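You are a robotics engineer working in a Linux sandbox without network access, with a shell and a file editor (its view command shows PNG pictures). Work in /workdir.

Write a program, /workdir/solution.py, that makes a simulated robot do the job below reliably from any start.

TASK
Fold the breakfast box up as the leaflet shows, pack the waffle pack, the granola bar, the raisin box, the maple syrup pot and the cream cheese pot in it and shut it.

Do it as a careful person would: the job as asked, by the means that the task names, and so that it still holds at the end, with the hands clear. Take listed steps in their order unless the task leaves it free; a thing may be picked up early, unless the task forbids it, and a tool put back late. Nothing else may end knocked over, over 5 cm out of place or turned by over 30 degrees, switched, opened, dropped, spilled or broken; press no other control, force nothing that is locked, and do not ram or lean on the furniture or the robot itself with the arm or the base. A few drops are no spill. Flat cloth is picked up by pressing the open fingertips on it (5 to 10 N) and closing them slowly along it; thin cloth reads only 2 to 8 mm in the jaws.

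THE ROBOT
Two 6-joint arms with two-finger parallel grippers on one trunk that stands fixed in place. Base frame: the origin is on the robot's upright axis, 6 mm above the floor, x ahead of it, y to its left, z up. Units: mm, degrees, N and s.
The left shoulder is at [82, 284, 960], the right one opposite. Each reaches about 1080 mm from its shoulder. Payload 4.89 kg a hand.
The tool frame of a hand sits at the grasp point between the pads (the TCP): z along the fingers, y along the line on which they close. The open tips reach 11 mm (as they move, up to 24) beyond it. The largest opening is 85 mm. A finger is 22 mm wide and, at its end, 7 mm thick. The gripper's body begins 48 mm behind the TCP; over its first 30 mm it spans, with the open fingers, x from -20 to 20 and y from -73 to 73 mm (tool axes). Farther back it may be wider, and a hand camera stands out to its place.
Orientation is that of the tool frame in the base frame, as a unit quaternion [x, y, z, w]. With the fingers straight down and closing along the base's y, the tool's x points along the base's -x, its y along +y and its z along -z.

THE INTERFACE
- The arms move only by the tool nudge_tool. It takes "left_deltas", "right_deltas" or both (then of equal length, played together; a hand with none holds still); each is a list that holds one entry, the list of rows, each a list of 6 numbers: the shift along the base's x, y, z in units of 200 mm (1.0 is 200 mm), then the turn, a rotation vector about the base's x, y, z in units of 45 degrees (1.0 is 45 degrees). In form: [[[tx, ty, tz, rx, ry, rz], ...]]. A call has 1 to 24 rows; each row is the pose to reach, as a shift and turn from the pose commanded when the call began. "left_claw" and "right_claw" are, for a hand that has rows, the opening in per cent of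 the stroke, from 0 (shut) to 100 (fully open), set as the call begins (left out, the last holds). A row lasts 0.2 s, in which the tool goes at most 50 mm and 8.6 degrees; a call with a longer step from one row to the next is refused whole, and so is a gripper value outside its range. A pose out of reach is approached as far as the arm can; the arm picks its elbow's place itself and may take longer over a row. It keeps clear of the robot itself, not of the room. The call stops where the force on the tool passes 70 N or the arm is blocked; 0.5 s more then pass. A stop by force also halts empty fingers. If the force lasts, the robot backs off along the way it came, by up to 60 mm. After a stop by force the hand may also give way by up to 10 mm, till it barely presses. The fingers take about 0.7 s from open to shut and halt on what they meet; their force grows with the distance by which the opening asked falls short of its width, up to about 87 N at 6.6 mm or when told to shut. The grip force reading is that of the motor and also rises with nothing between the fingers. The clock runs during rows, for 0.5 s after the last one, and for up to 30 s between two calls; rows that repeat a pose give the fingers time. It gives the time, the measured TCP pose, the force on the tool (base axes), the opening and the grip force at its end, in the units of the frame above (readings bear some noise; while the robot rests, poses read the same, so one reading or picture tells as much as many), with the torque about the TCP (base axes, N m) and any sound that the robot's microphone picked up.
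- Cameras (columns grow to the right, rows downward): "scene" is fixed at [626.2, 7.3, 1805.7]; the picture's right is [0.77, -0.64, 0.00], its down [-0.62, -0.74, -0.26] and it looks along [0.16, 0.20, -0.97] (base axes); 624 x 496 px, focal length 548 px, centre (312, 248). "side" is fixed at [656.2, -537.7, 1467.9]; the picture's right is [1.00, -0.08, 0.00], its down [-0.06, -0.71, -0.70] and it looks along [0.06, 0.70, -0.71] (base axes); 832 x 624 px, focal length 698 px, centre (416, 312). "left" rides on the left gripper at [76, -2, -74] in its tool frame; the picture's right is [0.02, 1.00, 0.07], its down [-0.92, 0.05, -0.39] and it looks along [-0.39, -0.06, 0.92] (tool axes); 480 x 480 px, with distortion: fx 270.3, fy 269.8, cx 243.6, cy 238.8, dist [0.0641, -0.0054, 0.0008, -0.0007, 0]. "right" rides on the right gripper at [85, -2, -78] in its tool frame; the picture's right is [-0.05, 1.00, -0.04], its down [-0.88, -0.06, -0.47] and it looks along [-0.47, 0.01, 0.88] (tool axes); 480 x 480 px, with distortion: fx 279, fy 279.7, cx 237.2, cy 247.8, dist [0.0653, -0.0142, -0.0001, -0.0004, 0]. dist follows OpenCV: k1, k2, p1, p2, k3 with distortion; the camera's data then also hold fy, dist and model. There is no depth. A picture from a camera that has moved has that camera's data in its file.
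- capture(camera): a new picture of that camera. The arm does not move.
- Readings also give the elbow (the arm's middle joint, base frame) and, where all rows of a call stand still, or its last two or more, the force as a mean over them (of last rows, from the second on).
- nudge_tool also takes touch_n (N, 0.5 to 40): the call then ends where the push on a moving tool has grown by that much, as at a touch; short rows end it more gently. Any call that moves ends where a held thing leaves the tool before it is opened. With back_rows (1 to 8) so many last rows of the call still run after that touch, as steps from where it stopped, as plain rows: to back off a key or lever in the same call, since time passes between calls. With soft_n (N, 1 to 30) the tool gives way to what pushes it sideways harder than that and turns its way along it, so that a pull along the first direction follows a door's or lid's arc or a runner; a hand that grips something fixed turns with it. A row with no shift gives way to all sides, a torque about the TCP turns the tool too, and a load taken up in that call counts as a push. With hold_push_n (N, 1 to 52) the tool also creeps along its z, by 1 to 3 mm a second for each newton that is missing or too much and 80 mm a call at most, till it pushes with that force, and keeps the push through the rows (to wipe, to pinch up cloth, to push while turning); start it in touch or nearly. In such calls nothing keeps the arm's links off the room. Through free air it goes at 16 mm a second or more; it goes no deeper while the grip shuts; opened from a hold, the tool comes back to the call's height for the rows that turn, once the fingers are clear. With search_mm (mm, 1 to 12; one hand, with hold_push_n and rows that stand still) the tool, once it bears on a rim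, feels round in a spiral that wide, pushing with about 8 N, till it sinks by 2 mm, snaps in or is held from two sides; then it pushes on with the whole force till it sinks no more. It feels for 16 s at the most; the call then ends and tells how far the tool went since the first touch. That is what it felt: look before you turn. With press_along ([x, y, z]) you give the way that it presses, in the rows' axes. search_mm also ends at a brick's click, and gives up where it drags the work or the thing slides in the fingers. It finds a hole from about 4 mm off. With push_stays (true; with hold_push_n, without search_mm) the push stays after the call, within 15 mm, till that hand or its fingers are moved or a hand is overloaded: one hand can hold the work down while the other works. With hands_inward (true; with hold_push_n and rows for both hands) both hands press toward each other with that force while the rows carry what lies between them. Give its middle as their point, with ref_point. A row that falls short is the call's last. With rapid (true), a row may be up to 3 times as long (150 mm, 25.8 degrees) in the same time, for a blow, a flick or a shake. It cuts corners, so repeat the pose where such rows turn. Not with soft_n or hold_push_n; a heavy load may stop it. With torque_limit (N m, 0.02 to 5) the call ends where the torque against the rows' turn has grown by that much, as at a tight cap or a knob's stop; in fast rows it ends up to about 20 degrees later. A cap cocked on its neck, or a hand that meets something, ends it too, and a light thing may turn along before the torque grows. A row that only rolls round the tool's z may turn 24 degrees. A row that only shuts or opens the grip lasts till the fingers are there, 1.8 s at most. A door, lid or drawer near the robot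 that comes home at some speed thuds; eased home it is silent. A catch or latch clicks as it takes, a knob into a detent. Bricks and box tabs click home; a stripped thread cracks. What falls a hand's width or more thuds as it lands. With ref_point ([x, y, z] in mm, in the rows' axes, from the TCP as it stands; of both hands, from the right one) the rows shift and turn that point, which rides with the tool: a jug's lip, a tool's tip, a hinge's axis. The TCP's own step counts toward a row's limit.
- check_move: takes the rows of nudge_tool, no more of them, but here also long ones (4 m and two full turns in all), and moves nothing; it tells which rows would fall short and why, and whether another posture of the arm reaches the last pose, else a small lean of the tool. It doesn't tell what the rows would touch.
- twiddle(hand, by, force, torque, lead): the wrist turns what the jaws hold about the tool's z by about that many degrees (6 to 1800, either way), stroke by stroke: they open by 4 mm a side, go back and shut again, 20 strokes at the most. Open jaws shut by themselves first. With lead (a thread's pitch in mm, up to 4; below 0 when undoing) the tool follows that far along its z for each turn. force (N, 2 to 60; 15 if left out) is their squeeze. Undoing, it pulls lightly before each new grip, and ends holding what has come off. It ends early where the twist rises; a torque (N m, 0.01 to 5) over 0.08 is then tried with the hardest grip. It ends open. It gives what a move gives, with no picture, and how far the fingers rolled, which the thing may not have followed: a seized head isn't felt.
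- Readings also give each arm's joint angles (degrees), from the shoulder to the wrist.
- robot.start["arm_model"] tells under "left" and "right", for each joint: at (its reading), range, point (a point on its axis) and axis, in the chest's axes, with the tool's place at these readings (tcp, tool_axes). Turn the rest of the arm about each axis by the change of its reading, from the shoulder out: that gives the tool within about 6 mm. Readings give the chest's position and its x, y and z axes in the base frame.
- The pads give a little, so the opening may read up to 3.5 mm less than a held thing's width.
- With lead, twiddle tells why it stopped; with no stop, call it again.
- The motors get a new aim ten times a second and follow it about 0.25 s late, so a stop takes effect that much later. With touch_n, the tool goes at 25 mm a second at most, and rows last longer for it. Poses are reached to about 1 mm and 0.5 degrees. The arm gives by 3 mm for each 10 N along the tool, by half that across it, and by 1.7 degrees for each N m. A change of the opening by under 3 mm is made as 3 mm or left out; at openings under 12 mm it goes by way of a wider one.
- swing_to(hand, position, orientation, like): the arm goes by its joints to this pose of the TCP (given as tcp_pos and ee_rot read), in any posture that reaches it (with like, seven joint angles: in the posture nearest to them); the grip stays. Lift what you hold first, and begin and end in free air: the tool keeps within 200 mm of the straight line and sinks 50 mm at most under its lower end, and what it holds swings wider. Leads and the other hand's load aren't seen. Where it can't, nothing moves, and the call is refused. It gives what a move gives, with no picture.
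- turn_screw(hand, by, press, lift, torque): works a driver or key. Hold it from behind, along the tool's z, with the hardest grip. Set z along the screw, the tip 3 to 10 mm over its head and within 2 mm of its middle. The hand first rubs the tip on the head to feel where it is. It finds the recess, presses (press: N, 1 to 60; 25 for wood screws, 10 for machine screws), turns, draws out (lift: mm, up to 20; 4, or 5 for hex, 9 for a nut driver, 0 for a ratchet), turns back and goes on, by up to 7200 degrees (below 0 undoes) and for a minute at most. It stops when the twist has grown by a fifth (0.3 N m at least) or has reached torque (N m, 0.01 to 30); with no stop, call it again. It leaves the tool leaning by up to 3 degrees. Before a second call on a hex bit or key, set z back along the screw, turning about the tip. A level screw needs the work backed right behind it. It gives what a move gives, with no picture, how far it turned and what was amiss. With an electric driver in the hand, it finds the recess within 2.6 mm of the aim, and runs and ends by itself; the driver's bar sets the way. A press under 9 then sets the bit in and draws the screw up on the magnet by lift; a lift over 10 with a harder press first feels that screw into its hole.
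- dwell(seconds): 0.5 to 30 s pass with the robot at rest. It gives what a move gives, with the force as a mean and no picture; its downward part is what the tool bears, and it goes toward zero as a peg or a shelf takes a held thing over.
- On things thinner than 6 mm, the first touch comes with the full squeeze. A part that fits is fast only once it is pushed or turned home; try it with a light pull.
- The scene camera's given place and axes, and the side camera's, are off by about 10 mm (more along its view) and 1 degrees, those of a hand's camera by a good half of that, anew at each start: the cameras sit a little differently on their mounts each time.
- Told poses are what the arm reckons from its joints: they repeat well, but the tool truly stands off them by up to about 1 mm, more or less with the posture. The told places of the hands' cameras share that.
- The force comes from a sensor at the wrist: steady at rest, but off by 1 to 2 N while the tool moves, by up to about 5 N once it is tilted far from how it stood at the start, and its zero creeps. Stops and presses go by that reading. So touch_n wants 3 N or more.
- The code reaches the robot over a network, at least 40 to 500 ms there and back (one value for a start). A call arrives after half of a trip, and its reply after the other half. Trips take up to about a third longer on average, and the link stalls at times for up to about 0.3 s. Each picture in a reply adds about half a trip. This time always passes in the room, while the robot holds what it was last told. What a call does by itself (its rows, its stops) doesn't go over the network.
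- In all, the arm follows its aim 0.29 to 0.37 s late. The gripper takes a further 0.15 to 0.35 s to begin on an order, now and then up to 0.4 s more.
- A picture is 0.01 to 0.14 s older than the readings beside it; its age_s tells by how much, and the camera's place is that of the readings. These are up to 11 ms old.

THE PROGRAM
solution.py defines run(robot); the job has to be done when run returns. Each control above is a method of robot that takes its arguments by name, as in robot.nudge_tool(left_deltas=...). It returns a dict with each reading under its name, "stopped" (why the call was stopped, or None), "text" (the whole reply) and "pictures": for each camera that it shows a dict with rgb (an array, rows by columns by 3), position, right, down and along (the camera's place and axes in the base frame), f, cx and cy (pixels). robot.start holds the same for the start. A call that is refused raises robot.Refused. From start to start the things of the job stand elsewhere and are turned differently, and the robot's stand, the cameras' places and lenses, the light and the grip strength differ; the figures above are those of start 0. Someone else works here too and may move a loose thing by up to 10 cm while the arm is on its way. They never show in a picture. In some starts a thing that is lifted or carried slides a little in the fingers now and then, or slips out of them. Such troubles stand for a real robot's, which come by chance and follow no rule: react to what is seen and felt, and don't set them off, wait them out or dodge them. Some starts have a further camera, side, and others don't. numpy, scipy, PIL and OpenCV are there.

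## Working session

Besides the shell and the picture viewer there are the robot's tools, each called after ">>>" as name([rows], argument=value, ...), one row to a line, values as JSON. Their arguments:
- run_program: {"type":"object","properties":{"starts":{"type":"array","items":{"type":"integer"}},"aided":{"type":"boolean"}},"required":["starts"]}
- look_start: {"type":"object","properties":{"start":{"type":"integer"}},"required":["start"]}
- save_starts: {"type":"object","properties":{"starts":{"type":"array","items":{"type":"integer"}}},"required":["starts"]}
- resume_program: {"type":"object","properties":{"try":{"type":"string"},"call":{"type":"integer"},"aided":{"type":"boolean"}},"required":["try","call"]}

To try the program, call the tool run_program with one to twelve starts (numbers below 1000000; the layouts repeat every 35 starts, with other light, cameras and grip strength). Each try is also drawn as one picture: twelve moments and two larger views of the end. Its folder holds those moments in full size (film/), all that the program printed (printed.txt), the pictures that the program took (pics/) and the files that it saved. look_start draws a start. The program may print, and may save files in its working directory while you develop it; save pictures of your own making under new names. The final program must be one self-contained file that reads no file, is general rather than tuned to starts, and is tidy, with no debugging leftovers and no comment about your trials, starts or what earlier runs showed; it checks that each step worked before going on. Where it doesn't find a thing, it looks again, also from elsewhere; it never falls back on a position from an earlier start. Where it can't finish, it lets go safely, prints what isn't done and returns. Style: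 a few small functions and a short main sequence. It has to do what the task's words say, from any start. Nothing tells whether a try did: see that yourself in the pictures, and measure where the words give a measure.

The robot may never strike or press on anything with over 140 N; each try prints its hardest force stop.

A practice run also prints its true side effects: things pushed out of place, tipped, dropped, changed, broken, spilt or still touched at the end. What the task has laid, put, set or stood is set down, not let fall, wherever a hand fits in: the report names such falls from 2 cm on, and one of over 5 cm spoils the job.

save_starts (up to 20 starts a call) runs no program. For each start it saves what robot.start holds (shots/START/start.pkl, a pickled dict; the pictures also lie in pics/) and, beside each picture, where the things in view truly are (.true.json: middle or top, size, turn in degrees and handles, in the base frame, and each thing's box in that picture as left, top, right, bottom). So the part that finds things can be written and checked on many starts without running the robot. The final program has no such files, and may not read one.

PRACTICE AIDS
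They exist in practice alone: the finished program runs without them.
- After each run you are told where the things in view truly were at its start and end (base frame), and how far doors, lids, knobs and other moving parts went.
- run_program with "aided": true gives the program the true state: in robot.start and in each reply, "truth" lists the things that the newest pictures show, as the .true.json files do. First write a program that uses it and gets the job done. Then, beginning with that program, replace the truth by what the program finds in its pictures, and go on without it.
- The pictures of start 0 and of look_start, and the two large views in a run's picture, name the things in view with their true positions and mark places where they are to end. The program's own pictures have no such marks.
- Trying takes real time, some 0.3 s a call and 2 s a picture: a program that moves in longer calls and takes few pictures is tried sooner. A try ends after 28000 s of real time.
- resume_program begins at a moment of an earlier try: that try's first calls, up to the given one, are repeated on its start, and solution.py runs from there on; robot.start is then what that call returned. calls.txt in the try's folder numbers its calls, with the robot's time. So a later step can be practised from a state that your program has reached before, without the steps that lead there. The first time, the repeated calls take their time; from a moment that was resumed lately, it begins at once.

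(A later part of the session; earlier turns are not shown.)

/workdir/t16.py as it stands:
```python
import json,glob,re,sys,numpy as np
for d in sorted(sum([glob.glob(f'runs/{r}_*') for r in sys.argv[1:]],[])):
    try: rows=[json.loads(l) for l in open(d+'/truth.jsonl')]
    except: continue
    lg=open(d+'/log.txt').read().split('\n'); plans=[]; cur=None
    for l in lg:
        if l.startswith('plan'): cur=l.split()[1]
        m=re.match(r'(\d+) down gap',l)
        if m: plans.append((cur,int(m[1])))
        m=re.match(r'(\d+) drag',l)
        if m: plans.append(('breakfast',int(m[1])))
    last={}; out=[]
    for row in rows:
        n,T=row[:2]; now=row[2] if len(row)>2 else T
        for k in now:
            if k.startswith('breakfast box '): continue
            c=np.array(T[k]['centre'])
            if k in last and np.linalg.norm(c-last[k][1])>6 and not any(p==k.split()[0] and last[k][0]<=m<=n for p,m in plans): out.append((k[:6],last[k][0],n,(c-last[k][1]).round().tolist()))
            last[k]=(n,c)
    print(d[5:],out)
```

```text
truly, at the start (base frame, mm): breakfast box middle [757.0, 262.0, 733.0], turned 49.0 degrees; waffle pack middle [846.0, -2.0, 742.0], turned -116.0 degrees; breakfast box inside top [756.0, 263.0, 734.0], turned 49.0 degrees; granola bar middle [777.0, -215.0, 740.0], turned -14.0 degrees; raisin box middle [660.0, -10.0, 740.0], turned 155.0 degrees; maple syrup pot middle [856.0, -138.0, 740.0], turned 109.0 degrees; cream cheese pot middle [1013.0, 70.0, 740.0], turned -10.0 degrees; breakfast box back wall middle [668.0, 339.0, 733.0], turned to -0.0 degrees (shut 90.0, open 0.0); breakfast box left back ear middle [584.0, 242.0, 733.0], turned to 0.0 degrees (shut 90.0, open 0.0); breakfast box lid middle [583.0,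 413.0, 733.0], turned to -0.0 degrees (shut 90.0, open 0.0); breakfast box left lid wing middle [503.0, 327.0, 733.0], turned to 0.0 degrees (shut 90.0, open 0.0); breakfast box right back ear middle [752.0, 435.0, 733.0], turned to 0.0 degrees (shut 90.0, open 0.0); breakfast box left side middle [673.0, 165.0, 733.0], turned to 0.0 degrees (shut 90.0, open 0.0); breakfast box right lid wing middle [657.0, 505.0, 733.0], turned to 0.0 degrees (shut 90.0, open 0.0); breakfast box lid flap middle [501.0, 485.0, 733.0], turned to -0.0 degrees (shut 90.0, open 0.0); breakfast box right side middle [841.0, 358.0, 733.0], turned to 0.0 degrees (shut 90.0, open 0.0)
truly, at the end (base frame, mm): breakfast box middle [696.0, 194.0, 733.0], turned -1.0 degrees; waffle pack middle [652.0, 174.0, 745.0], turned 89.0 degrees; breakfast box inside top [697.0, 196.0, 734.0], turned -1.0 degrees; granola bar middle [711.0, 175.0, 743.0], turned 89.0 degrees; raisin box middle [682.0, 254.0, 743.0], turned 179.0 degrees; maple syrup pot middle [756.0, 162.0, 743.0], turned -3.0 degrees; cream cheese pot middle [761.0, 228.0, 743.0], turned 18.0 degrees; breakfast box left back ear middle [626.0, 284.0, 760.0], turned to 89.5 degrees (shut 90.0, open 0.0); breakfast box back wall middle [698.0, 287.0, 760.0], turned to 87.5 degrees (shut 90.0, open 0.0); breakfast box left lid wing middle [601.0, 199.0, 768.0], turned to 93.1 degrees (shut 90.0, open 0.0); breakfast box left side middle [595.0, 196.0, 760.0], turned to 89.7 degrees (shut 90.0, open 0.0); breakfast box lid middle [697.0, 202.0, 789.0], turned to 90.4 degrees (shut 90.0, open 0.0); breakfast box right back ear middle [770.0, 281.0, 760.0], turned to 89.5 degrees (shut 90.0, open 0.0)
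truly, parts that move: breakfast box back wall turns from 90 (shut) to 0 (open) degrees: -0 at the start, -0.4 to 90.5 on the way, 87.5 at the end; breakfast box left back ear turns from 90 (shut) to 0 (open) degrees: 0 at the start, -14.4 to 147.8 on the way, 89.5 at the end; breakfast box lid turns from 90 (shut) to 0 (open) degrees: -0 at the start, -1.1 to 90.4 on the way, 90.4 at the end; breakfast box left lid wing turns from 90 (shut) to 0 (open) degrees: 0 at the start, 0 to 155.6 on the way, 93.1 at the end; breakfast box right back ear turns from 90 (shut) to 0 (open) degrees: 0 at the start, -46.9 to 145.6 on the way, 89.5 at the end; breakfast box left side turns from 90 (shut) to 0 (open) degrees: 0 at the start, 0 to 147.4 on the way, 89.7 at the end; breakfast box right lid wing turns from 90 (shut) to 0 (open) degrees: 0 at the start, 0 to 162.4 on the way, 96.4 at the end; breakfast box lid flap turns from 90 (shut) to 0 (open) degrees: -0 at the start, -0 to 120.7 on the way, 88.9 at the end

start 208: the program ran to its end; ended at 1476 s after 766 calls; force stops 0; side effects: none; picture: runs/055_start208/film.png
truly, at the start (base frame, mm): breakfast box middle [753.0, 340.0, 742.0], turned 23.0 degrees; waffle pack middle [673.0, -185.0, 750.0], turned -107.0 degrees; breakfast box inside top [752.0, 342.0, 744.0], turned 23.0 degrees; granola bar middle [873.0, -47.0, 750.0], turned -136.0 degrees; raisin box middle [766.0, -7.0, 750.0], turned -25.0 degrees; maple syrup pot middle [669.0, 46.0, 751.0], turned -84.0 degrees; cream cheese pot middle [855.0, -142.0, 751.0], turned 115.0 degrees; breakfast box left back ear middle [589.0, 399.0, 742.0], turned to 0.0 degrees (shut 90.0, open 0.0); breakfast box left side middle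 [634.0, 291.0, 742.0], turned to 0.0 degrees (shut 90.0, open 0.0); breakfast box left front ear middle [680.0, 183.0, 742.0], turned to -0.0 degrees (shut 90.0, open 0.0); breakfast box left lid wing middle [553.0, 511.0, 742.0], turned to 0.0 degrees (shut 90.0, open 0.0); breakfast box back wall middle [707.0, 450.0, 742.0], turned to -0.0 degrees (shut 90.0, open 0.0); breakfast box lid middle [663.0, 554.0, 742.0], turned to -0.0 degrees (shut 90.0, open 0.0); breakfast box front wall middle [798.0, 231.0, 742.0], turned to -0.0 degrees (shut 90.0, open 0.0); breakfast box wall top middle [810.0, 204.0, 742.0], turned to -0.0 degrees (shut 90.0, open 0.0); breakfast box inner wall middle [821.0, 177.0, 742.0], turned to -0.0 degrees (shut 90.0, open 0.0)
truly, at the end (base frame, mm): breakfast box middle [707.0, 171.0, 742.0], turned 1.0 degrees; breakfast box inside top [707.0, 173.0, 744.0], turned 1.0 degrees; granola bar middle [723.0, 153.0, 753.0], turned 91.0 degrees; raisin box middle [692.0, 231.0, 753.0], turned -180.0 degrees; maple syrup pot middle [770.0, 141.0, 754.0], turned -1.0 degrees; cream cheese pot middle [770.0, 207.0, 754.0], turned -171.0 degrees; breakfast box left back ear middle [634.0, 259.0, 769.0], turned to 89.5 degrees (shut 90.0, open 0.0); breakfast box back wall middle [706.0, 264.0, 769.0], turned to 87.6 degrees (shut 90.0, open 0.0); breakfast box left lid wing middle [613.0, 174.0, 776.0], turned to 96.3 degrees (shut 90.0, open 0.0); breakfast box left side middle [606.0, 170.0, 769.0], turned to 89.9 degrees (shut 90.0, open 0.0); breakfast box lid middle [707.0, 178.0, 797.0], turned to 91.5 degrees (shut 90.0, open 0.0); breakfast box right back ear middle [779.0, 261.0, 769.0], turned to 89.5 degrees (shut 90.0, open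 0.0)
truly, parts that move: breakfast box left back ear turns from 90 (shut) to 0 (open) degrees: 0 at the start, -23.4 to 147.2 on the way, 89.5 at the end; breakfast box left side turns from 90 (shut) to 0 (open) degrees: 0 at the start, 0 to 151.2 on the way, 89.9 at the end; breakfast box left front ear turns from 90 (shut) to 0 (open) degrees: -0 at the start, -45.9 to 146.9 on the way, 89.6 at the end; breakfast box left lid wing turns from 90 (shut) to 0 (open) degrees: 0 at the start, 0 to 161.1 on the way, 96.3 at the end; breakfast box back wall turns from 90 (shut) to 0 (open) degrees: -0 at the start, -0.2 to 90.5 on the way, 87.6 at the end; breakfast box lid turns from 90 (shut) to 0 (open) degrees: -0 at the start, -1.1 to 91.5 on the way, 91.5 at the end; breakfast box front wall turns from 90 (shut) to 0 (open) degrees: -0 at the start, -0 to 90.5 on the way, 89.5 at the end; breakfast box wall top turns from 90 (shut) to 0 (open) degrees: -0 at the start, -0 to 98.2 on the way, 90.9 at the end
```

```bash
cd /workdir; ./sm 055; python3 t16.py 055 | sed -E "s/\('breakf'[^)]*4[6-9]\.0\]\),? ?//g" | grep -v '\[\]'
```

```text
start177 5 moves; gf 2 2 1 1 0 ; seen 115 90 36 95 75 70 33 90 ; minloc 0.75; The box is folded, packed and shut.
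start189 7 moves; gf 1 2 2 2 2 1 ; seen 80 90 36 95 75 70 33 88 ; minloc 0.68; The box is folded, packed and shut.
start199 5 moves; gf 3 1 2 2 2 ; seen 80 90 36 0 95 115 70 36 90 ; minloc 0.73; The box is folded, packed and shut.
start200 6 moves; gf 1 2 2 1 3 ; seen 80 90 36 95 75 70 30 88 ; minloc 0.70; The box is folded, packed and shut.
start201 6 moves; gf 3 3 1 3 1 2 ; seen 80 90 36 95 115 70 33 90 ; minloc 0.67; The box is folded, packed and shut.
   ! 580 stopped in row 16 (right hand): the force on the tool changed by as much as
start202 6 moves; gf 2 2 2 2 2 1 ; seen 90 90 36 95 115 75 33 90 ; minloc 0.68; The box is folded, packed and shut.
start204 6 moves; gf 2 3 3 2 2 2 ; seen 85 90 36 95 75 70 33 90 ; minloc 0.75; The box is folded, packed and shut.
start205 6 moves; gf 3 2 3 3 2 2 ; seen 85 90 36 95 115 70 33 90 ; minloc 0.65; The box is folded, packed and shut.
start206 6 moves; gf 2 2 1 1 2 2 ; seen 75 90 36 95 115 70 36 90 ; minloc 0.74; The box is folded, packed and shut.
start207 5 moves; gf 1 1 1 2 2 ; seen 90 90 36 95 75 70 33 90 ; minloc 0.70; The box is folded, packed and shut.
start208 6 moves; gf 1 3 2 1 1 2 ; seen 85 90 36 95 75 70 33 90 ; minloc 0.71; The box is folded, packed and shut.
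start209 6 moves; gf 3 2 2 1 2 ; seen 85 90 36 95 115 70 33 88 ; minloc 0.65; The box is folded, packed and shut.
   ! 718 stopped in row 16 (right hand): the force on the tool changed by as much as
055_start189 [('cream ', 114, 118, [-28.0, -85.0, 0.0]), ]
055_start200 [('granol', 544, 547, [-94.0, -11.0, 0.0])]
055_start209 [('granol', 552, 556, [14.0, -90.0, 0.0])]
```

```bash
cd /workdir && ./bf && wc solution.py && sed -n 1,420p solution.py
```

```text
1020 lines
 1020  6046 48493 solution.py
"""Folds the breakfast box in the leaflet's order, packs the five pieces of food in it and shuts it.

Lengths are in mm and angles in degrees. In the box's frame, x leads away from the robot and y toward the lid.
"""
import cv2
import numpy as np
from scipy.ndimage import correlate1d, map_coordinates
from scipy.optimize import least_squares, minimize
from scipy.spatial.transform import Rotation

X, Y, Z = np.eye(3)
DOWN = Rotation.from_quat([0, 1, 0, 0])     # fingers down, closing along y, camera toward -x


class Failed(Exception):
    """A step that could not be done."""


# ---------------------------------------------------------------- geometry

def vec(*values):
    return np.array(values, float)


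def turn(axis, degrees):
    return Rotation.from_rotvec(np.radians(degrees) * axis)


def polar(radius, degrees):
    return turn(Z, degrees).apply(radius * X)


def bearing(way):
    return np.degrees(np.arctan2(way[1], way[0]))


def attitude(camera, toward=0.0, lean=0.0):
    """Fingers down, the camera at one bearing and the wrist leaning toward another."""
    return turn(polar(1, toward + 90), lean) * turn(Z, camera - 180) * DOWN


def fingertip(gap=0.0, finger=0):
    """Tool point between the tips, or at the inner edge of the +y or -y finger's tip."""
    return vec(0, finger * gap / 2, np.sqrt(57.15 ** 2 - (gap / 2 - 5.7) ** 2) - 32.85)


def arc(radius, angle, behind=1.8):
    """Point behind a panel that is raised by an angle, in its crease's frame (x leads out along the flat panel)."""
    return 1.5 * Z + turn(Y, -angle).apply((radius, 0, -behind))


class Frame:
    """A place and a heading on the table."""

    def __init__(self, origin, yaw=0.0):
        self.put(origin, yaw)

    def put(self, origin, yaw):
        self.origin, self.yaw, self.rot = vec(*origin), yaw, turn(Z, yaw)

    def world(self, points):
        return self.origin + np.asarray(points) @ self.rot.as_matrix().T

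    def local(self, points):
        return (points - self.origin) @ self.rot.as_matrix()

    def child(self, x, y, yaw=0.0, z=0.0):
        return Frame(self.world((x, y, z)), self.yaw + yaw)

    def toward(self, goal, steps=20):
        return [Frame(origin, yaw) for origin, yaw
                in zip(np.linspace(self.origin, goal.origin, steps), np.linspace(self.yaw, goal.yaw, steps))]


# ---------------------------------------------------------------- the box

def cut_blank():
    """Each panel's parent, crease (x, y, outward bearing) and outline on the flat blank; y leads to the lid."""
    def band(parent, y0, y1, half0, half1):
        return parent, (0, y0, 90 * np.sign(y0)), [(-half0, y0), (half0, y0), (half1, y1), (-half1, y1)]

    panels = {"base": band(None, -91.5, 91.5, 101.5, 101.5),
              "front wall": band("base", -91.5, -144.6, 101.5, 101.5),
              "wall top": band("front wall", -144.6, -151.4, 98.5, 98.5),
              "inner wall": band("wall top", -151.4, -202.6, 98.5, 95.5),
              "back wall": band("base", 91.5, 144.6, 101.5, 101.5),
              "lid": band("back wall", 144.6, 317.8, 97, 97),
              "flap": band("lid", 317.8, 362.6, 92.5, 80.5)}
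    side = [(101.5, -88.2), (154.5, -88.2), (154.5, 88.2), (101.5, 88.2)]
    ear = [(104.3, 88.2), (152.8, 88.2), (152.8, 128), (143, 148), (104.3, 148)]
    wing = [(97, 149), (106, 152.5), (114, 158.5), (124, 169), (133, 183), (142, 200), (142, 293), (97, 311.5)]
    for s, name in ((-1, "left"), (1, "right")):
        panels[f"{name} side"] = "base", (101.5 * s, 0, 90 - 90 * s), side * vec(s, 1)
        panels[f"{name} wing"] = "lid", (97 * s, 255, 90 - 90 * s), wing * vec(s, 1)
        for e, end in ((-1, "front"), (1, "back")):
            panels[f"{name} {end} ear"] = f"{name} side", (101.5 * s, 88.2 * e, 90 * e), ear * vec(s, e)
    return panels


PANELS = cut_blank()


def dotted(outline, spacing=5.0):
    corners = np.array(outline, float)
    return np.vstack([np.linspace(a, b, int(np.linalg.norm(b - a) / spacing) + 1, endpoint=False)
                      for a, b in zip(corners, np.roll(corners, -1, 0))])


class Box(Frame):
    """Where the box lies, how far each crease is folded, and which panels are too loose to measure from."""

    def __init__(self, origin, yaw):
        super().__init__(origin, yaw)
        self.angles, self.loose = dict.fromkeys(PANELS, 0.0), set()

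    def crease(self, name):
        return self.child(*PANELS[name][1])

    def room(self, points):
        """How far points stay off the walls and the sloping lid with its wings."""
        x, y, z = self.local(points).T
        inside, outside = np.minimum(100 - abs(x), 85 - abs(y - 1)), np.maximum(abs(x) - 103, abs(y) - 93)
        along, _, above = turn(Y, self.angles["back wall"]).apply(self.crease("back wall").local(points)).T
        walls, lid = np.max([inside, outside, z - 56], 0), np.max([abs(x) - 103, 55 - along, above - 45], 0)
        return min(walls.min(), lid.min()) if self.angles["front wall"] else np.inf

    def faces(self, view):
        """The outline of that face of each panel which is turned to the camera."""
        placed, faces = {None: (Rotation.identity(), 0.0)}, {}
        for name, (parent, (x, y, outward), outline) in PANELS.items():
            rot, shift = placed[parent]
            pivot, bend = vec(x, y, 1.5), turn(polar(1, outward - 90), self.angles[name])
            placed[name] = rot, shift = rot * bend, shift + rot.apply(pivot - bend.apply(pivot))
            points, normal = rot.apply(np.insert(dotted(outline), 2, 1.5, axis=1)) + shift, rot.apply(Z)
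            faces[name] = points + 1.5 * normal * np.sign((self.local(view.eye) - points[0]) @ normal)
        return faces

    def shape(self, view):
        """The pixels that the box should cover."""
        mask = np.zeros(view.card.shape, np.uint8)
        for face in self.faces(view).values():
            cv2.fillPoly(mask, [view.project(self.world(face)).round().astype(np.int32)], 1)
        return cv2.morphologyEx(mask, cv2.MORPH_CLOSE, disc(5))

    def rim(self, view):
        """Points of the firm panels that should lie on the box's silhouette."""
        points = np.vstack([face for name, face in self.faces(view).items() if name not in self.loose])
        return points[view.sample(cv2.erode(self.shape(view), disc(2)), self.world(points), 0) == 0]


# ---------------------------------------------------------------- seeing

def disc(radius):
    return cv2.getStructuringElement(cv2.MORPH_ELLIPSE, (2 * radius + 1, 2 * radius + 1))


class View:
    """A picture at twice its size, with the teal card picked out; mount corrects the camera's told place."""

    def __init__(self, picture, mount=np.zeros(6)):
        self.camera, self.mount, self.eye = picture, mount, vec(*picture["position"])
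        self.rgb = cv2.resize(np.asarray(picture["rgb"], np.float32), None, fx=2, fy=2)
        red, green, blue = cv2.split(cv2.GaussianBlur(self.rgb, (0, 0), 1.2))
        teal = (green + blue) / 2 - red
        rough = ((np.minimum(green, 1.2 * blue) - red > 0.2 * green + 4) & (blue < 1.35 * green)).astype(np.uint8)
        halfway = teal > (cv2.dilate(teal, disc(5)) + cv2.erode(teal, disc(5))) / 2
        card = np.where(cv2.morphologyEx(rough, cv2.MORPH_GRADIENT, disc(3)), halfway, rough)
        self.card = cv2.morphologyEx(cv2.morphologyEx(card, cv2.MORPH_OPEN, disc(2)), cv2.MORPH_CLOSE, disc(5))
        self.bare = (self.card == 0) & (red > 60)
        self.distance = (cv2.distanceTransform(1 - self.card, cv2.DIST_L2, 5)
                         - cv2.distanceTransform(self.card, cv2.DIST_L2, 5))

    def project(self, points):
        c = self.camera
        axes = Rotation.from_rotvec(self.mount[3:], degrees=True).as_matrix() @ [c["right"], c["down"], c["along"]]
        x, y, depth = np.moveaxis((points - self.eye) @ axes.T + self.mount[:3], -1, 0)
        x, y = (np.clip(v / np.maximum(depth, 1), -1.2, 1.2) for v in (x, y))
        k1, k2, p1, p2, k3 = c.get("dist", np.zeros(5))
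        r = x * x + y * y
        k = 1 + r * (k1 + r * (k2 + r * k3)) + 2 * (p1 * y + p2 * x)
        return 2 * np.stack([(x * k + p2 * r) * c["f"] + c["cx"],
                             (y * k + p1 * r) * c.get("fy", c["f"]) + c["cy"]], -1) + 0.5

    def sample(self, image, points, outside):
        u, v = np.moveaxis(self.project(points), -1, 0)
        return map_coordinates(image, [v, u], order=1, cval=outside)

    def colours(self, grid):
        return cv2.remap(self.rgb, self.project(grid).astype(np.float32), None, cv2.INTER_LINEAR)


def grid(xs, ys, z=0.0):
    return np.stack(np.broadcast_arrays(xs[None, :], ys[:, None], z), -1)


def misfit(view, points):
    return np.minimum(abs(view.sample(view.distance, points, 99)), 20).mean(-1)


def search(box, view, span, swing):
    """Tries places and headings round the box's own, and moves it to the best."""
    rim, steps = box.rim(view)[::3], np.arange(-span, span + 1, 10.0)
    shifts, best = grid(steps, steps).reshape(-1, 1, 3), []
    for yaw in box.yaw + np.arange(-swing, swing + 1, 4.0):
        costs = misfit(view, Frame(box.origin, yaw).world(rim) + shifts)
        best.append((costs.min(), yaw, box.origin + shifts[costs.argmin(), 0]))
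    _, yaw, origin = min(best, key=lambda entry: entry[0])
    box.put(origin, yaw)


def fit(box, views, mounts=(), height=False):
    """Lays the box's rim on the card's edge, adjusting the mounts too; gives the share of the rim that agrees."""
    spread = np.tile([5, 5, 10, 0.6, 0.6, 0.6], len(mounts))

    def errors(values):
        box.put((*values[:2], values[2] if height else box.origin[2]), values[3])
        for mount, value in zip(mounts, values[4:].reshape(-1, 6)):
            mount[:] = value
        return np.concatenate([view.sample(view.distance, box.world(rim), 99) for view, rim in zip(views, rims)]
                              + [values[4:] / spread] * 8)

    for scale in (8, 3, 1.5):
        rims = [box.rim(view) for view in views]
        rims = [rim[abs(view.sample(view.distance, box.world(rim), 99)) < 5 * scale] for view, rim in zip(views, rims)]
        if sum(map(len, rims)) < 20:
            return 0.0
        start = np.concatenate([box.origin, [box.yaw], *mounts])
        found = least_squares(lambda d: errors(start + d - 1), np.ones(len(start)), diff_step=0.02,
                              loss="cauchy", f_scale=scale, max_nfev=25)
        left = errors(start + found.x - 1)[:sum(map(len, rims))]
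    return np.sum(abs(left) < 4) / sum(np.sum(view.sample(view.card, box.world(box.rim(view)), 9) < 9) + 1 for view in views)


def find_edge(inside, views):
    """The table's edge behind a frame that lies on it, as a frame whose x leads onto the table."""
    woods = [np.where(view.card, np.nan, view.rgb @ vec(1, 0, -0.8)) for view in views]
    xs, found = np.arange(-350, -20, 2.0), []
    for yaw in inside.yaw + np.arange(-15, 15, 0.5):
        points = Frame(inside.origin, yaw).world(grid(xs, np.arange(-500, 400, 10.0)))
        seen = np.vstack([view.sample(wood, points, np.nan) for view, wood in zip(views, woods)])
        steps = np.nansum(np.clip(correlate1d(seen, np.repeat([-0.2, 0.2], 5)), -80, 80), 0)
        found.append((steps.max(), yaw, xs[steps.argmax()]))
    _, yaw, x = max(found)
    return Frame(inside.origin, yaw).child(x, 0)


# ---------------------------------------------------------------- the food

BROWN, CREAM, GREY = (105, 55, 25), (235, 225, 200), np.full(3, 1 / 3, np.float32)
FOOD = {    # usual size, word on the label, its letters' height, the label's colour and its ink
    "waffle pack": ((100, 50, 20), "WAFFLES", 13, (230, 175, 70), BROWN),
    "granola bar": ((100, 32, 18), "GRANOLA", 12, (75, 150, 50), CREAM),
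    "raisin box": ((50, 36, 18), "RAISINS", 7, (105, 55, 140), CREAM),
    "maple syrup pot": ((44, 44, 19), "MAPLE", 10, (175, 80, 25), CREAM),
    "cream cheese pot": ((44, 44, 19), "CHEESE", 10, (65, 125, 190), CREAM)}


class Item(Frame):
    """A piece of food: the middle of its top, the way its label reads, and its size."""

    def __init__(self, name):
        super().__init__((0, 0, 0))
        self.name, self.usual, self.round = name, vec(*FOOD[name][0]), name.endswith("pot")
        self.size = self.usual

    def outline(self):
        corners = [polar(0.5, a) for a in range(0, 360, 30)] if self.round else [polar(0.707, a) for a in range(45, 360, 90)]
        return dotted(corners * self.size) - 10 * Z

    def room(self, points):
        """How far points stay off the item."""
        x, y, z = self.local(points).T
        length, width, _ = self.size / 2
        return np.maximum(np.hypot(x, y) - width if self.round else np.maximum(abs(x) - length, abs(y) - width), z).min()

    def label(self, step):
        """The label, drawn with so many millimetres to a pixel."""
        (length, width, _), word, letters, colour, ink = FOOD[self.name]
        image, text = np.zeros((4 * width, 4 * length), np.float32), np.zeros((100, 500), np.uint8)

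        def patch(half, top, height):
            return image[int(4 * top):int(4 * (top + height)), int(2 * length - 4 * half):int(2 * length + 4 * half)]

        if self.round:
            patch(12, 10, 4)[:] = 0.5
        else:
            patch(length / 2, 0, 0.28 * width)[:] = 1
            patch(0.55 * width if length > 60 else 12, 0.09 * width, 0.14 * width)[:] = 0.6
        cv2.putText(text, word, (10, 80), cv2.FONT_HERSHEY_SIMPLEX if self.round else cv2.FONT_HERSHEY_TRIPLEX, 2.5, 1, 7)
        x, y, w, h = cv2.boundingRect(text)
        line = patch(14.7 if self.round else 0.402 * length, 0.53 * width - letters / 2, letters)
        line[:] = cv2.resize(text[y:y + h, x:x + w], line.shape[::-1])
        image = cv2.resize(cv2.GaussianBlur(image, (0, 0), 2 + 2 * step), (length // step, width // step))
        rows, columns = (8 // step, 6 // step) if self.round else (2 // step, 2 // step)
        return (colour + image[rows:-rows, columns:-columns, None] * (vec(*ink) - colour)).astype(np.float32)

    def likeness(self, image, label, step):
        """How well each place in an image matches the label: as a whole, in its lettering and in its tint."""
        def detail(picture):
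            return picture - cv2.GaussianBlur(picture, (0, 0), 5 / step)

        rows, columns, _ = label.shape
        seen, drawn = detail(cv2.GaussianBlur(image @ GREY, (0, 0), 0.7)), detail(label @ GREY)
        seen[::2, ::2] += 12        # keeps plain ground from matching anything
        whole, lettering = (cv2.matchTemplate(seen[top:], drawn[top:], cv2.TM_CCOEFF_NORMED) for top in (0, int(0.36 * rows)))
        tint = cv2.blur(image - (image @ GREY)[..., None], (columns, rows), anchor=(0, 0))[:len(whole), :len(whole[0])]
        wanted = label.mean((0, 1)) - label.mean()
        agreement = tint @ wanted / (np.linalg.norm(tint, axis=-1) * np.linalg.norm(wanted) + 1)
        return 0.3 * whole + 0.7 * np.minimum(whole, lettering + 0.1) - 0.5 * np.maximum(0.8 - agreement, 0)

    def candidates(self, view, middle, span, count):
        """The places and headings round a spot on the table that look most like the label."""
        label, steps, found = self.label(2), np.arange(-span, span + 1, 2.0), []
        for yaw in range(0, 360, 4):
            scale = 1.035 if yaw % 8 else 0.965
            points = Frame(middle + self.usual[2] * Z, yaw).world(scale * grid(steps, -steps))
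            _, score, _, (u, v) = cv2.minMaxLoc(self.likeness(view.colours(points), label, 2))
            found.append((score, points[v:v + len(label), u:u + len(label[0])].mean((0, 1)), yaw))
        best = []
        for entry in sorted(found, key=lambda entry: -entry[0]):
            if all(np.linalg.norm(entry[1] - other[1]) > 20 for other in best):
                best.append(entry)
        return best[:count]

    def measure(self, view, place, yaw):
        """Fits the label closely, from a rough place and heading of the top."""
        label = self.label(1)
        rows, columns, _ = label.shape
        points = grid(np.arange(columns) - (columns - 1) / 2, (rows - 1) / 2 - np.arange(rows))

        def mismatch(values):
            seen = view.colours(Frame((*values[:2], place[2]), values[2]).world(points * values[3] / 100))
            return -self.likeness(seen, label, 1)[0, 0]

        start = vec(*place[:2], yaw, 100)
        found = minimize(mismatch, start, method="Nelder-Mead", bounds=list(zip(start - 12, start + 12)),
                         options={"initial_simplex": start + 3 * np.eye(5, 4) - 1, "xatol": 0.1, "fatol": 1e-3})
        return -found.fun, vec(*found.x[:2], place[2]), found.x[2], found.x[3] / 100

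    def lies_still(self, view):
        match, place, yaw, _ = self.measure(view, self.origin, self.yaw)
        return match > 0.33 and np.linalg.norm(place - self.origin) < 5 and (self.round or abs(yaw - self.yaw) < 4)

    def spot(self, looks, span):
        """Takes the best match in some (view, middle) pairs for the item; tells whether it is good enough."""
        found = [self.measure(view, *entry[1:]) for view, middle in looks for entry in self.candidates(view, middle, span, 3)]
        if len(looks) == 1:     # a close look favours the place where the item is expected
            match, *pose = self.measure(looks[0][0], self.origin, self.yaw)
            found.append((match + 0.1, *pose))
        match, place, yaw, scale = max(found, key=lambda entry: entry[0])
        if match < (0.7 if self.round else 0.62):
            return False
        self.put(place, yaw)
        self.size = self.usual * scale
        return True


# ---------------------------------------------------------------- moving

class Hand:
    """One arm with its gripper and camera."""

    def __init__(self, robot, name, readings):
        self.robot, self.name, self.readings = robot, name, readings
        self.side = 1 if name == "left" else -1
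        self.shoulder, self.mount, self.aim, self.clicks = vec(60, 420 * self.side, 960), np.zeros(6), self.pose(), 0

    def pose(self):
        return vec(*self.readings[self.name + "_tcp_pos"]), Rotation.from_quat(self.readings[self.name + "_ee_rot"])

    def force(self):
        return vec(*self.readings[self.name + "_contact_force"])

    def gap(self):
        return self.readings[self.name + "_finger_gap"]

    def holds(self):
        """Whether the fingers bear on something, if ever so lightly."""
        total = self.readings[self.name + "_grip_force"]
        for count in range(1, 6):
            if total < 0.4 * count:
                return False
            self.wait(0.5)
            total += self.readings[self.name + "_grip_force"]
        return total / 6 > 0.9

    def where(self, frame, tip=fingertip()):
        position, rot = self.pose()
        return frame.local(position + rot.apply(tip))

    def posture(self, position, rot):
        """The reach that the arm has to spare at a pose, and its last joint's angle."""
        wrist = position - 242 * rot.apply(Z) - self.shoulder
        across = polar(1, bearing(wrist) + self.side * np.degrees(np.arcsin(133 / np.hypot(*wrist[:2]))) + 90)
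        ahead, seen = np.cross(rot.apply(Z), across), rot.inv().apply(across)
        spare = 817 - np.linalg.norm(wrist - (wrist @ across) * across - 100 * ahead / np.linalg.norm(ahead))
        return spare, np.degrees(np.arctan2(seen[0], seen[1]))

    def reaches(self, frame, *way, tip=fingertip(), margin=6):
        postures = [self.posture(*pose) for pose in poses_of(frame, way, tip)]
        return all(spare > margin and abs(roll) < 172 for spare, roll in postures)

    def note(self, reply):
        self.readings.update(reply)
        self.clicks += reply["text"].count("click")
        return reply["text"]

    def follow(self, way, gap=None, step=45.0, **feel):
        """Goes straight through TCP poses; tells whether it got there rather than ending at a touch."""
        poses, (p0, r0) = [], self.aim
        for p, r in way:
            twist = (r * r0.inv()).as_rotvec()
            count = int(max(np.linalg.norm(p - p0) / step, np.degrees(np.linalg.norm(twist)) / 8)) + 1
            poses += [(p0 + (p - p0) * t, Rotation.from_rotvec(twist * t) * r0) for t in np.arange(1, count + 1) / count]
            p0, r0 = p, r
        claw = {} if gap is None else {self.name + "_claw": float(np.clip(gap / 0.85, 0, 100))}
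        for first in range(0, len(poses), 24):
            (p0, r0), part = self.aim, poses[first:first + 24]
            rows = [[*(p - p0) / 200, *(r * r0.inv()).as_rotvec(degrees=True) / 45] for p, r in part]
            text = self.note(self.robot.nudge_tool(**{self.name + "_deltas": [rows]}, **claw, **feel))
```

```bash
cd /workdir && sed -n 420,740p solution.py
```

```text
            text = self.note(self.robot.nudge_tool(**{self.name + "_deltas": [rows]}, **claw, **feel))
            self.aim, claw = part[-1], {}
            if self.readings["stopped"] or "out of reach" in text:
                self.aim = self.pose()
                lags = [np.linalg.norm(p - self.aim[0]) + 100 * (r * self.aim[1].inv()).magnitude() for p, r in part]
                if "left the tool" in text:
                    return self.follow(poses[first + np.argmin(lags):], gap, step, **feel)
                if feel:
                    return False
                if lags[-1] > 5:
                    raise Failed(f"the {self.name} hand stopped: {self.readings['stopped'] or 'out of reach'}")
        return True

    def move(self, frame, *way, tip=fingertip(), **options):
        """Takes a point of the tool through (point, attitude) pairs given in a frame."""
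        return self.follow(poses_of(frame, way, tip), **options)

    def shift(self, by=0.0, **options):
        return self.follow([(self.aim[0] + by, self.aim[1])], **options)

    def wait(self, seconds):
        self.note(self.robot.dwell(seconds=seconds))

    def grip(self, gap):
        self.shift(gap=gap)
        self.wait(0.5)
        return self.gap()

    def press(self, frame, rot, force=45.0, above=10):
        """Comes down on a spot with shut fingers and stays there, pushing straight down."""
        self.fly(frame, above * Z, rot, gap=0)
        free = self.force()
        while (self.force() - free)[2] < 5:
            if self.where(frame)[2] < -25:
                raise Failed(f"the {self.name} hand felt nothing to press on")
            self.shift(-4 * Z)
        for share in (0.6, 1, 1):
            self.shift((self.force() - free - share * force * Z) / (4, 4, 2.5), step=5)

    def rise(self, by=25.0, **options):
        """Goes straight up, off whatever it was pressing on."""
        self.follow([(self.pose()[0] + height * Z, self.aim[1]) for height in (1, 1, 6, by)], step=15, **options)
        self.wait(0.5)
        self.aim = self.pose()

    def fly(self, frame, point, rot, tip=fingertip(), height=100.0, **options):
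        """Goes up, across and down to a point, turning the way that the wrist allows."""
        (p0, r0), (p1, r1) = self.aim, *poses_of(frame, [(point, rot)], tip)
        over0, over1 = (vec(*p[:2], max(p[2], frame.origin[2] + height + 24)) for p in (p0, p1))
        yaw = 2 * bearing((r1 * r0.inv()).as_quat()[::-1])
        yaw += 360 * round((self.posture(p0, r0)[1] - self.posture(p1, r1)[1] - yaw) / 360)
        tilt, across = (r1 * (turn(Z, yaw) * r0).inv()).as_rotvec(), []
        for t in np.linspace(0, 1, 5):
            p, r = over0 + (over1 - over0) * t, Rotation.from_rotvec(tilt * t) * turn(Z, yaw * t) * r0
            across.append((p + polar(1.2 * max(5 - self.posture(p, r)[0], 0), bearing(self.shoulder - p)), r))
        self.follow(across + [(p1, r1)], **options)

    def view(self):
        return View(self.robot.capture(camera=self.name)["pictures"][self.name], self.mount)

    def look(self, point, distance=250.0, roll=0.0, lean=0):
        """Takes a picture with the fingers pointing at a spot, leaning as far as the reach calls for."""
        home, spot = bearing(self.shoulder - point), Frame(point)
        for lean in range(lean, 46, 5):
            rot = attitude(180 + roll, home, lean)
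            if self.reaches(spot, (rot.apply(-distance * Z), rot)):
                break
        self.fly(spot, rot.apply(-distance * Z), rot, gap=85)
        self.wait(0.5)
        return self.view()

    def park(self):
        spot = Frame((520, 450 * self.side, 1010))
        if np.linalg.norm(self.where(spot)) > 10:
            self.rise()
            self.fly(spot, 0 * Z, DOWN, height=0)


def poses_of(frame, way, tip):
    return [(frame.world(point) - (frame.rot * rot).apply(tip), frame.rot * rot) for point, rot in way]


# ---------------------------------------------------------------- finding the box

def overview(left, right):
    """The scene camera's picture, with the arms out of the way."""
    left.park()
    right.park()
    return View(left.robot.capture(camera="scene")["pictures"]["scene"])


def survey(left, right):
    """Finds the blank, feels the table's height and learns from the blank how the hands' cameras sit."""
    for _ in range(3):
        box, scene, views = Box((800, 150, 740), 15), overview(left, right), []
        search(box, scene, 280, 70)
        fit(box, [scene])
        left.press(box, attitude(180, 90, 25), above=25)
        box.put(box.origin + (left.where(box)[2] - 3.3) * Z, box.yaw)
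        left.rise()
        for hand, y, roll in ((left, 80, 0), (right, 0, 30)):
            views += [hand.look(box.world((0, y, 0)) - 50 * abs(way) * X, 260, roll + 90 * way, 0 if way else 25)
                      for way in (-1, 0, 1)]
            hand.park()
        search(box, views[1], 140, 30)
        if fit(box, views, [left.mount, right.mount]) > 0.7:
            scene = overview(left, right)
            scene.mount = np.zeros(6)
            fit(box, views + [scene], [scene.mount])
            return box, find_edge(Frame(box.origin), views + [scene])
    raise Failed("the blank was not found")


def locate(hand, box, x=0, y=0, agreement=0.5):
    """Looks at a part of the box, in other ways too if need be, and corrects where the box is thought to lie."""
    known = box.origin, box.yaw
    for distance, roll in ((200, 0), (250, 40), (250, -40)):
        view = hand.look(box.world((x, y, 0)), distance, roll, 15)
        for span in (0, 120):
            search(box, view, span, span / 5)
            if fit(box, [view]) > agreement:
                return view
            box.put(*known)
    raise Failed("the box was lost from sight")


def crease_angle(hand, box, name, angles, x=0, y=0):
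    """Looks at the box and gives that angle of a crease which explains the picture best."""
    def mismatch(angle):
        box.angles[name] = angle
        covered = box.shape(view) > 0
        return int(view.bare[covered].sum()) - int(view.card[covered].sum())

    view, expected = locate(hand, box, x, y, 0.3), box.angles[name]
    seen, box.angles[name] = min(angles, key=mismatch), expected
    return seen


# ---------------------------------------------------------------- folding

SETBACK = (53, -55)     # from where the tray is folded, over the table's edge, to where it is packed


def scoop(hand, crease, width, finger, push):
    """Rubs a flat panel's edge upward with the inside of a finger, so that it stays a little raised; gives the width felt."""
    def felt(angle):
        return crease.rot.inv().apply(hand.force() - free) @ turn(Y, -angle).apply(X)

    tip, rot = fingertip(85, finger), attitude(90 * finger, 0, 5)
    hand.fly(crease, (width + 7, 0, 8), rot, tip=tip, gap=85, height=80)
    free = hand.force()
    hand.move(crease, ((width + 7, 0, -4), rot), tip=tip, step=6)
    level = hand.where(crease, tip)[2]
    level = level - 1.2 if level > -2.3 else -4.8 - level       # beyond the table's edge nothing bears the finger
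    for radius in np.arange(width, width - 16, -1.5):
        hand.move(crease, ((radius, 0, level), rot), tip=tip, step=3)
        if felt(0) > push - 2:
            break
    reached = hand.where(crease, tip)[0] + 1.5
    for angle in range(0, 36, 6):
        radius += np.clip((felt(angle) - push) / 4, -1, 1)
        hand.move(crease, (arc(radius, angle + 6), rot), tip=tip, step=2)
    hand.move(crease, ((width + 10, 0, 30), rot), tip=tip)
    return np.clip(reached, width - 4, width + 2)


def bend(hand, crease, width, finger, angle):
    """Pushes a lifted panel over from beneath and holds it there while its crease sets."""
    def at(a):
        return arc(width - np.interp(a, [5, 45, 70], [5, 7, 11]), a), attitude(90 * finger, 0, np.interp(a, [50, 120], [15, 25]))

    tip, asked = fingertip(85, finger), angle
    hand.move(crease, ((width + 10, 0, 1), at(0)[1]), *map(at, np.linspace(1, angle, 20)), tip=tip)
    for _ in range(4):
        x, _, z = hand.where(crease, tip)
        asked = min(asked + angle - bearing((x, z - 1.5)), angle + 16)
        hand.move(crease, at(asked), tip=tip)
        hand.wait(2)
    hand.move(crease, *map(at, np.linspace(angle, 55, 5)), (at(55)[0] + 50 * Z, at(55)[1]), tip=tip)


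def fold_panel(hand, box, name, along, finger, angle):
    """Stands a flat panel up; the card springs back to three fifths of the angle."""
    _, (x, y, outward), outline = PANELS[name]
    width, spot = np.max((outline - vec(x, y)) @ polar(1, outward)[:2]), (0.75 * x + 75, 0.7 * y + 80 * hand.side)
    for farther, push in ((0, 16), (6, 20), (12, 24), (3, 20), (9, 28)):
        locate(hand, box, *spot)
        crease = box.crease(name).child(0, along + farther * finger)
        bend(hand, crease, scoop(hand, crease, width, finger, push), finger, angle)
        box.loose |= {other for other in PANELS if name in (other, PANELS[other][0])}
        box.angles[name] = 0.6 * angle
        seen = crease_angle(hand, box, name, range(0, 120, 5), *spot)
        box.loose.remove(name)
        if seen > 40:
            return
        box.angles[name] = seen
    raise Failed(f"the {name} would not fold")


def drag(hand, box, goal, x, y, rot):
    """Takes the box by a standing wall and slides it to another place."""
    for _ in range(3):
        locate(hand, box)
        hand.fly(box, (x, y, 25), rot, gap=45, height=80)
        held = hand.grip(0) > 1
        if held:
            hand.follow([poses_of(frame, [((x, y, 25), rot)], fingertip())[0] for frame in box.toward(goal)])
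            box.put(goal.origin, goal.yaw)
        hand.grip(40)
        hand.rise(60)
        if held:
            return
    raise Failed("the box could not be taken by its wall")


def ear_way(name, camera, *angles):
    """Grips on an upright ear as it swings in, in the box's frame."""
    x, y, outward = PANELS[name][1]
    headings = outward + np.sign(x * y) * vec(*angles)
    return [(vec(x, y, 36) + polar(33, heading), attitude(heading + camera)) for heading in headings]


def fold_ear(hand, box, name):
    swing = np.linspace(0, 147, 22)
    camera = 180 if hand.reaches(box, *ear_way(name, 180, *swing), margin=-50) else 0
    hand.fly(box, *ear_way(name, camera, -12)[0], gap=50, height=80)
    hand.move(box, *ear_way(name, camera, 0), gap=0)
    hand.wait(0.5)
    hand.move(box, *ear_way(name, camera, *swing))
    hand.wait(7)
    if hand.gap() < 1:
        raise Failed(f"the {name} was not in the fingers")
    hand.move(box, *ear_way(name, camera, *np.linspace(147, 88, 9)))
    hand.grip(25)
    hand.rise(45)
    box.angles[name] = 90


def roll_front(hand, box):
    """Lifts the front wall where it overhangs the table and rolls its inner wall over the ears."""
    crease, under = box.crease("front wall"), attitude(-90, -50, 45)
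    corner, middle = crease.child(0, -88), crease.child(0, -25)
    hand.fly(corner, arc(90, 0, 25) - 47 * Y, under, gap=0)
    hand.move(corner, *[(arc(90, a, 25 - a / 4), under) for a in np.linspace(0, 75, 12)])
    hand.move(corner, (arc(100, 30, 25), under))
    hand.move(middle, ((115, 0, 45), attitude(-90, 0, 25)))
    hand.move(middle, *[(arc(88, a, 6), attitude(-90, 0, 31 - a / 5)) for a in np.linspace(30, 90, 10)])
    roll = [(arc(35, a, np.interp(a, [90, 180], [6, 3])) + (-1, 0, 53), attitude(-90, 0, max(0, (180 - a) / 7)))
            for a in range(95, 231, 5)]
    hand.move(middle, *roll)
    hand.wait(7)
    hand.move(middle, *roll[:-14:-4], ((-25, 0, 100), attitude(-90)))


def lock_front(hand, holder, box):
    """Straddles the doubled wall, stands it up, pinches it and presses its tabs into their slots."""
    def astride(angle, inward, radius):
        return arc(radius, angle, -inward), attitude(-90, 0, 90 - angle)

    middle, tip = box.crease("front wall").child(0, -25), fingertip(44)
    hand.move(middle, astride(53, 16, 80), tip=tip, gap=44)
    hand.move(middle, astride(53, 16, 62), astride(60, 16, 48), astride(75, 20, 45), astride(90, 20, 42),
              astride(90, 20, 28), tip=tip, step=5)
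    holder.park()
    for gap, inward, radius in ((36, 16, 20), (30, 13, 6), (0, 3.4, 6)):
        hand.move(middle, astride(90, inward, radius), tip=fingertip(gap), gap=gap, step=3)
    for _ in range(60):         # the tabs rub on the base, so a weak grip takes its time
        hand.wait(5)
        if hand.gap() < 12:
            break
    if not 5 < hand.gap() < 12:
        raise Failed("the front wall could not be pinched flat")
    hand.grip(40)
    hand.rise(65)
    for force in (25, 55):
        hand.press(middle.child(-6, 0, z=55), attitude(-90), force)
        hand.wait(2)
        hand.rise()
        if hand.clicks + holder.clicks >= 2:
            return box.angles.update({"front wall": 90, "wall top": 90, "inner wall": 90})
    raise Failed("the front wall's tabs did not click home")


def folding_places(right, edge):
    """Where the front wall overhangs the table and the right hand still reaches the farthest ear."""
    way = ear_way("right front ear", 0, *range(0, 150, 20))
    for y in range(300, -500, -10):
        if min(right.posture(*pose)[0] for pose in poses_of(edge.child(62, y), way, fingertip())) > 20:
            return [edge.child(62, y - nearer) for nearer in (60, 40, 20, 0)]
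    raise Failed("the table is out of reach")


def fold_tray(left, right, box, place):
    """Sides, ears and front wall; one hand holds the base down while the other folds."""
    right.park()
    locate(left, box, 0, 70)
    left.press(box.child(50, -15), attitude(180, 90, 25))
    fold_panel(right, box, "left side", 50, 1, 150)
    left.park()
    drag(right, box, place, -101.5, -45, attitude(-90, -90, 20))
    locate(right, box)
    right.press(box.child(-25, 0), attitude(180, -100, 25))
    fold_panel(left, box, "right side", 30, 1, 150)
    fold_ear(left, box, "right back ear")
    fold_ear(left, box, "left back ear")
    right.park()
    locate(left, box, 0, 70)
    left.press(box.child(-10, 25), attitude(180, 100, 25))
    locate(right, box, 0, -90)
    fold_ear(right, box, "right front ear")
    fold_ear(right, box, "left front ear")
    right.park()
    left.rise()
    left.press(box.child(15, 25), attitude(180, 95, 22))
    locate(right, box, 0, -90)
    roll_front(right, box)
    lock_front(right, left, box)


# ---------------------------------------------------------------- packing
```

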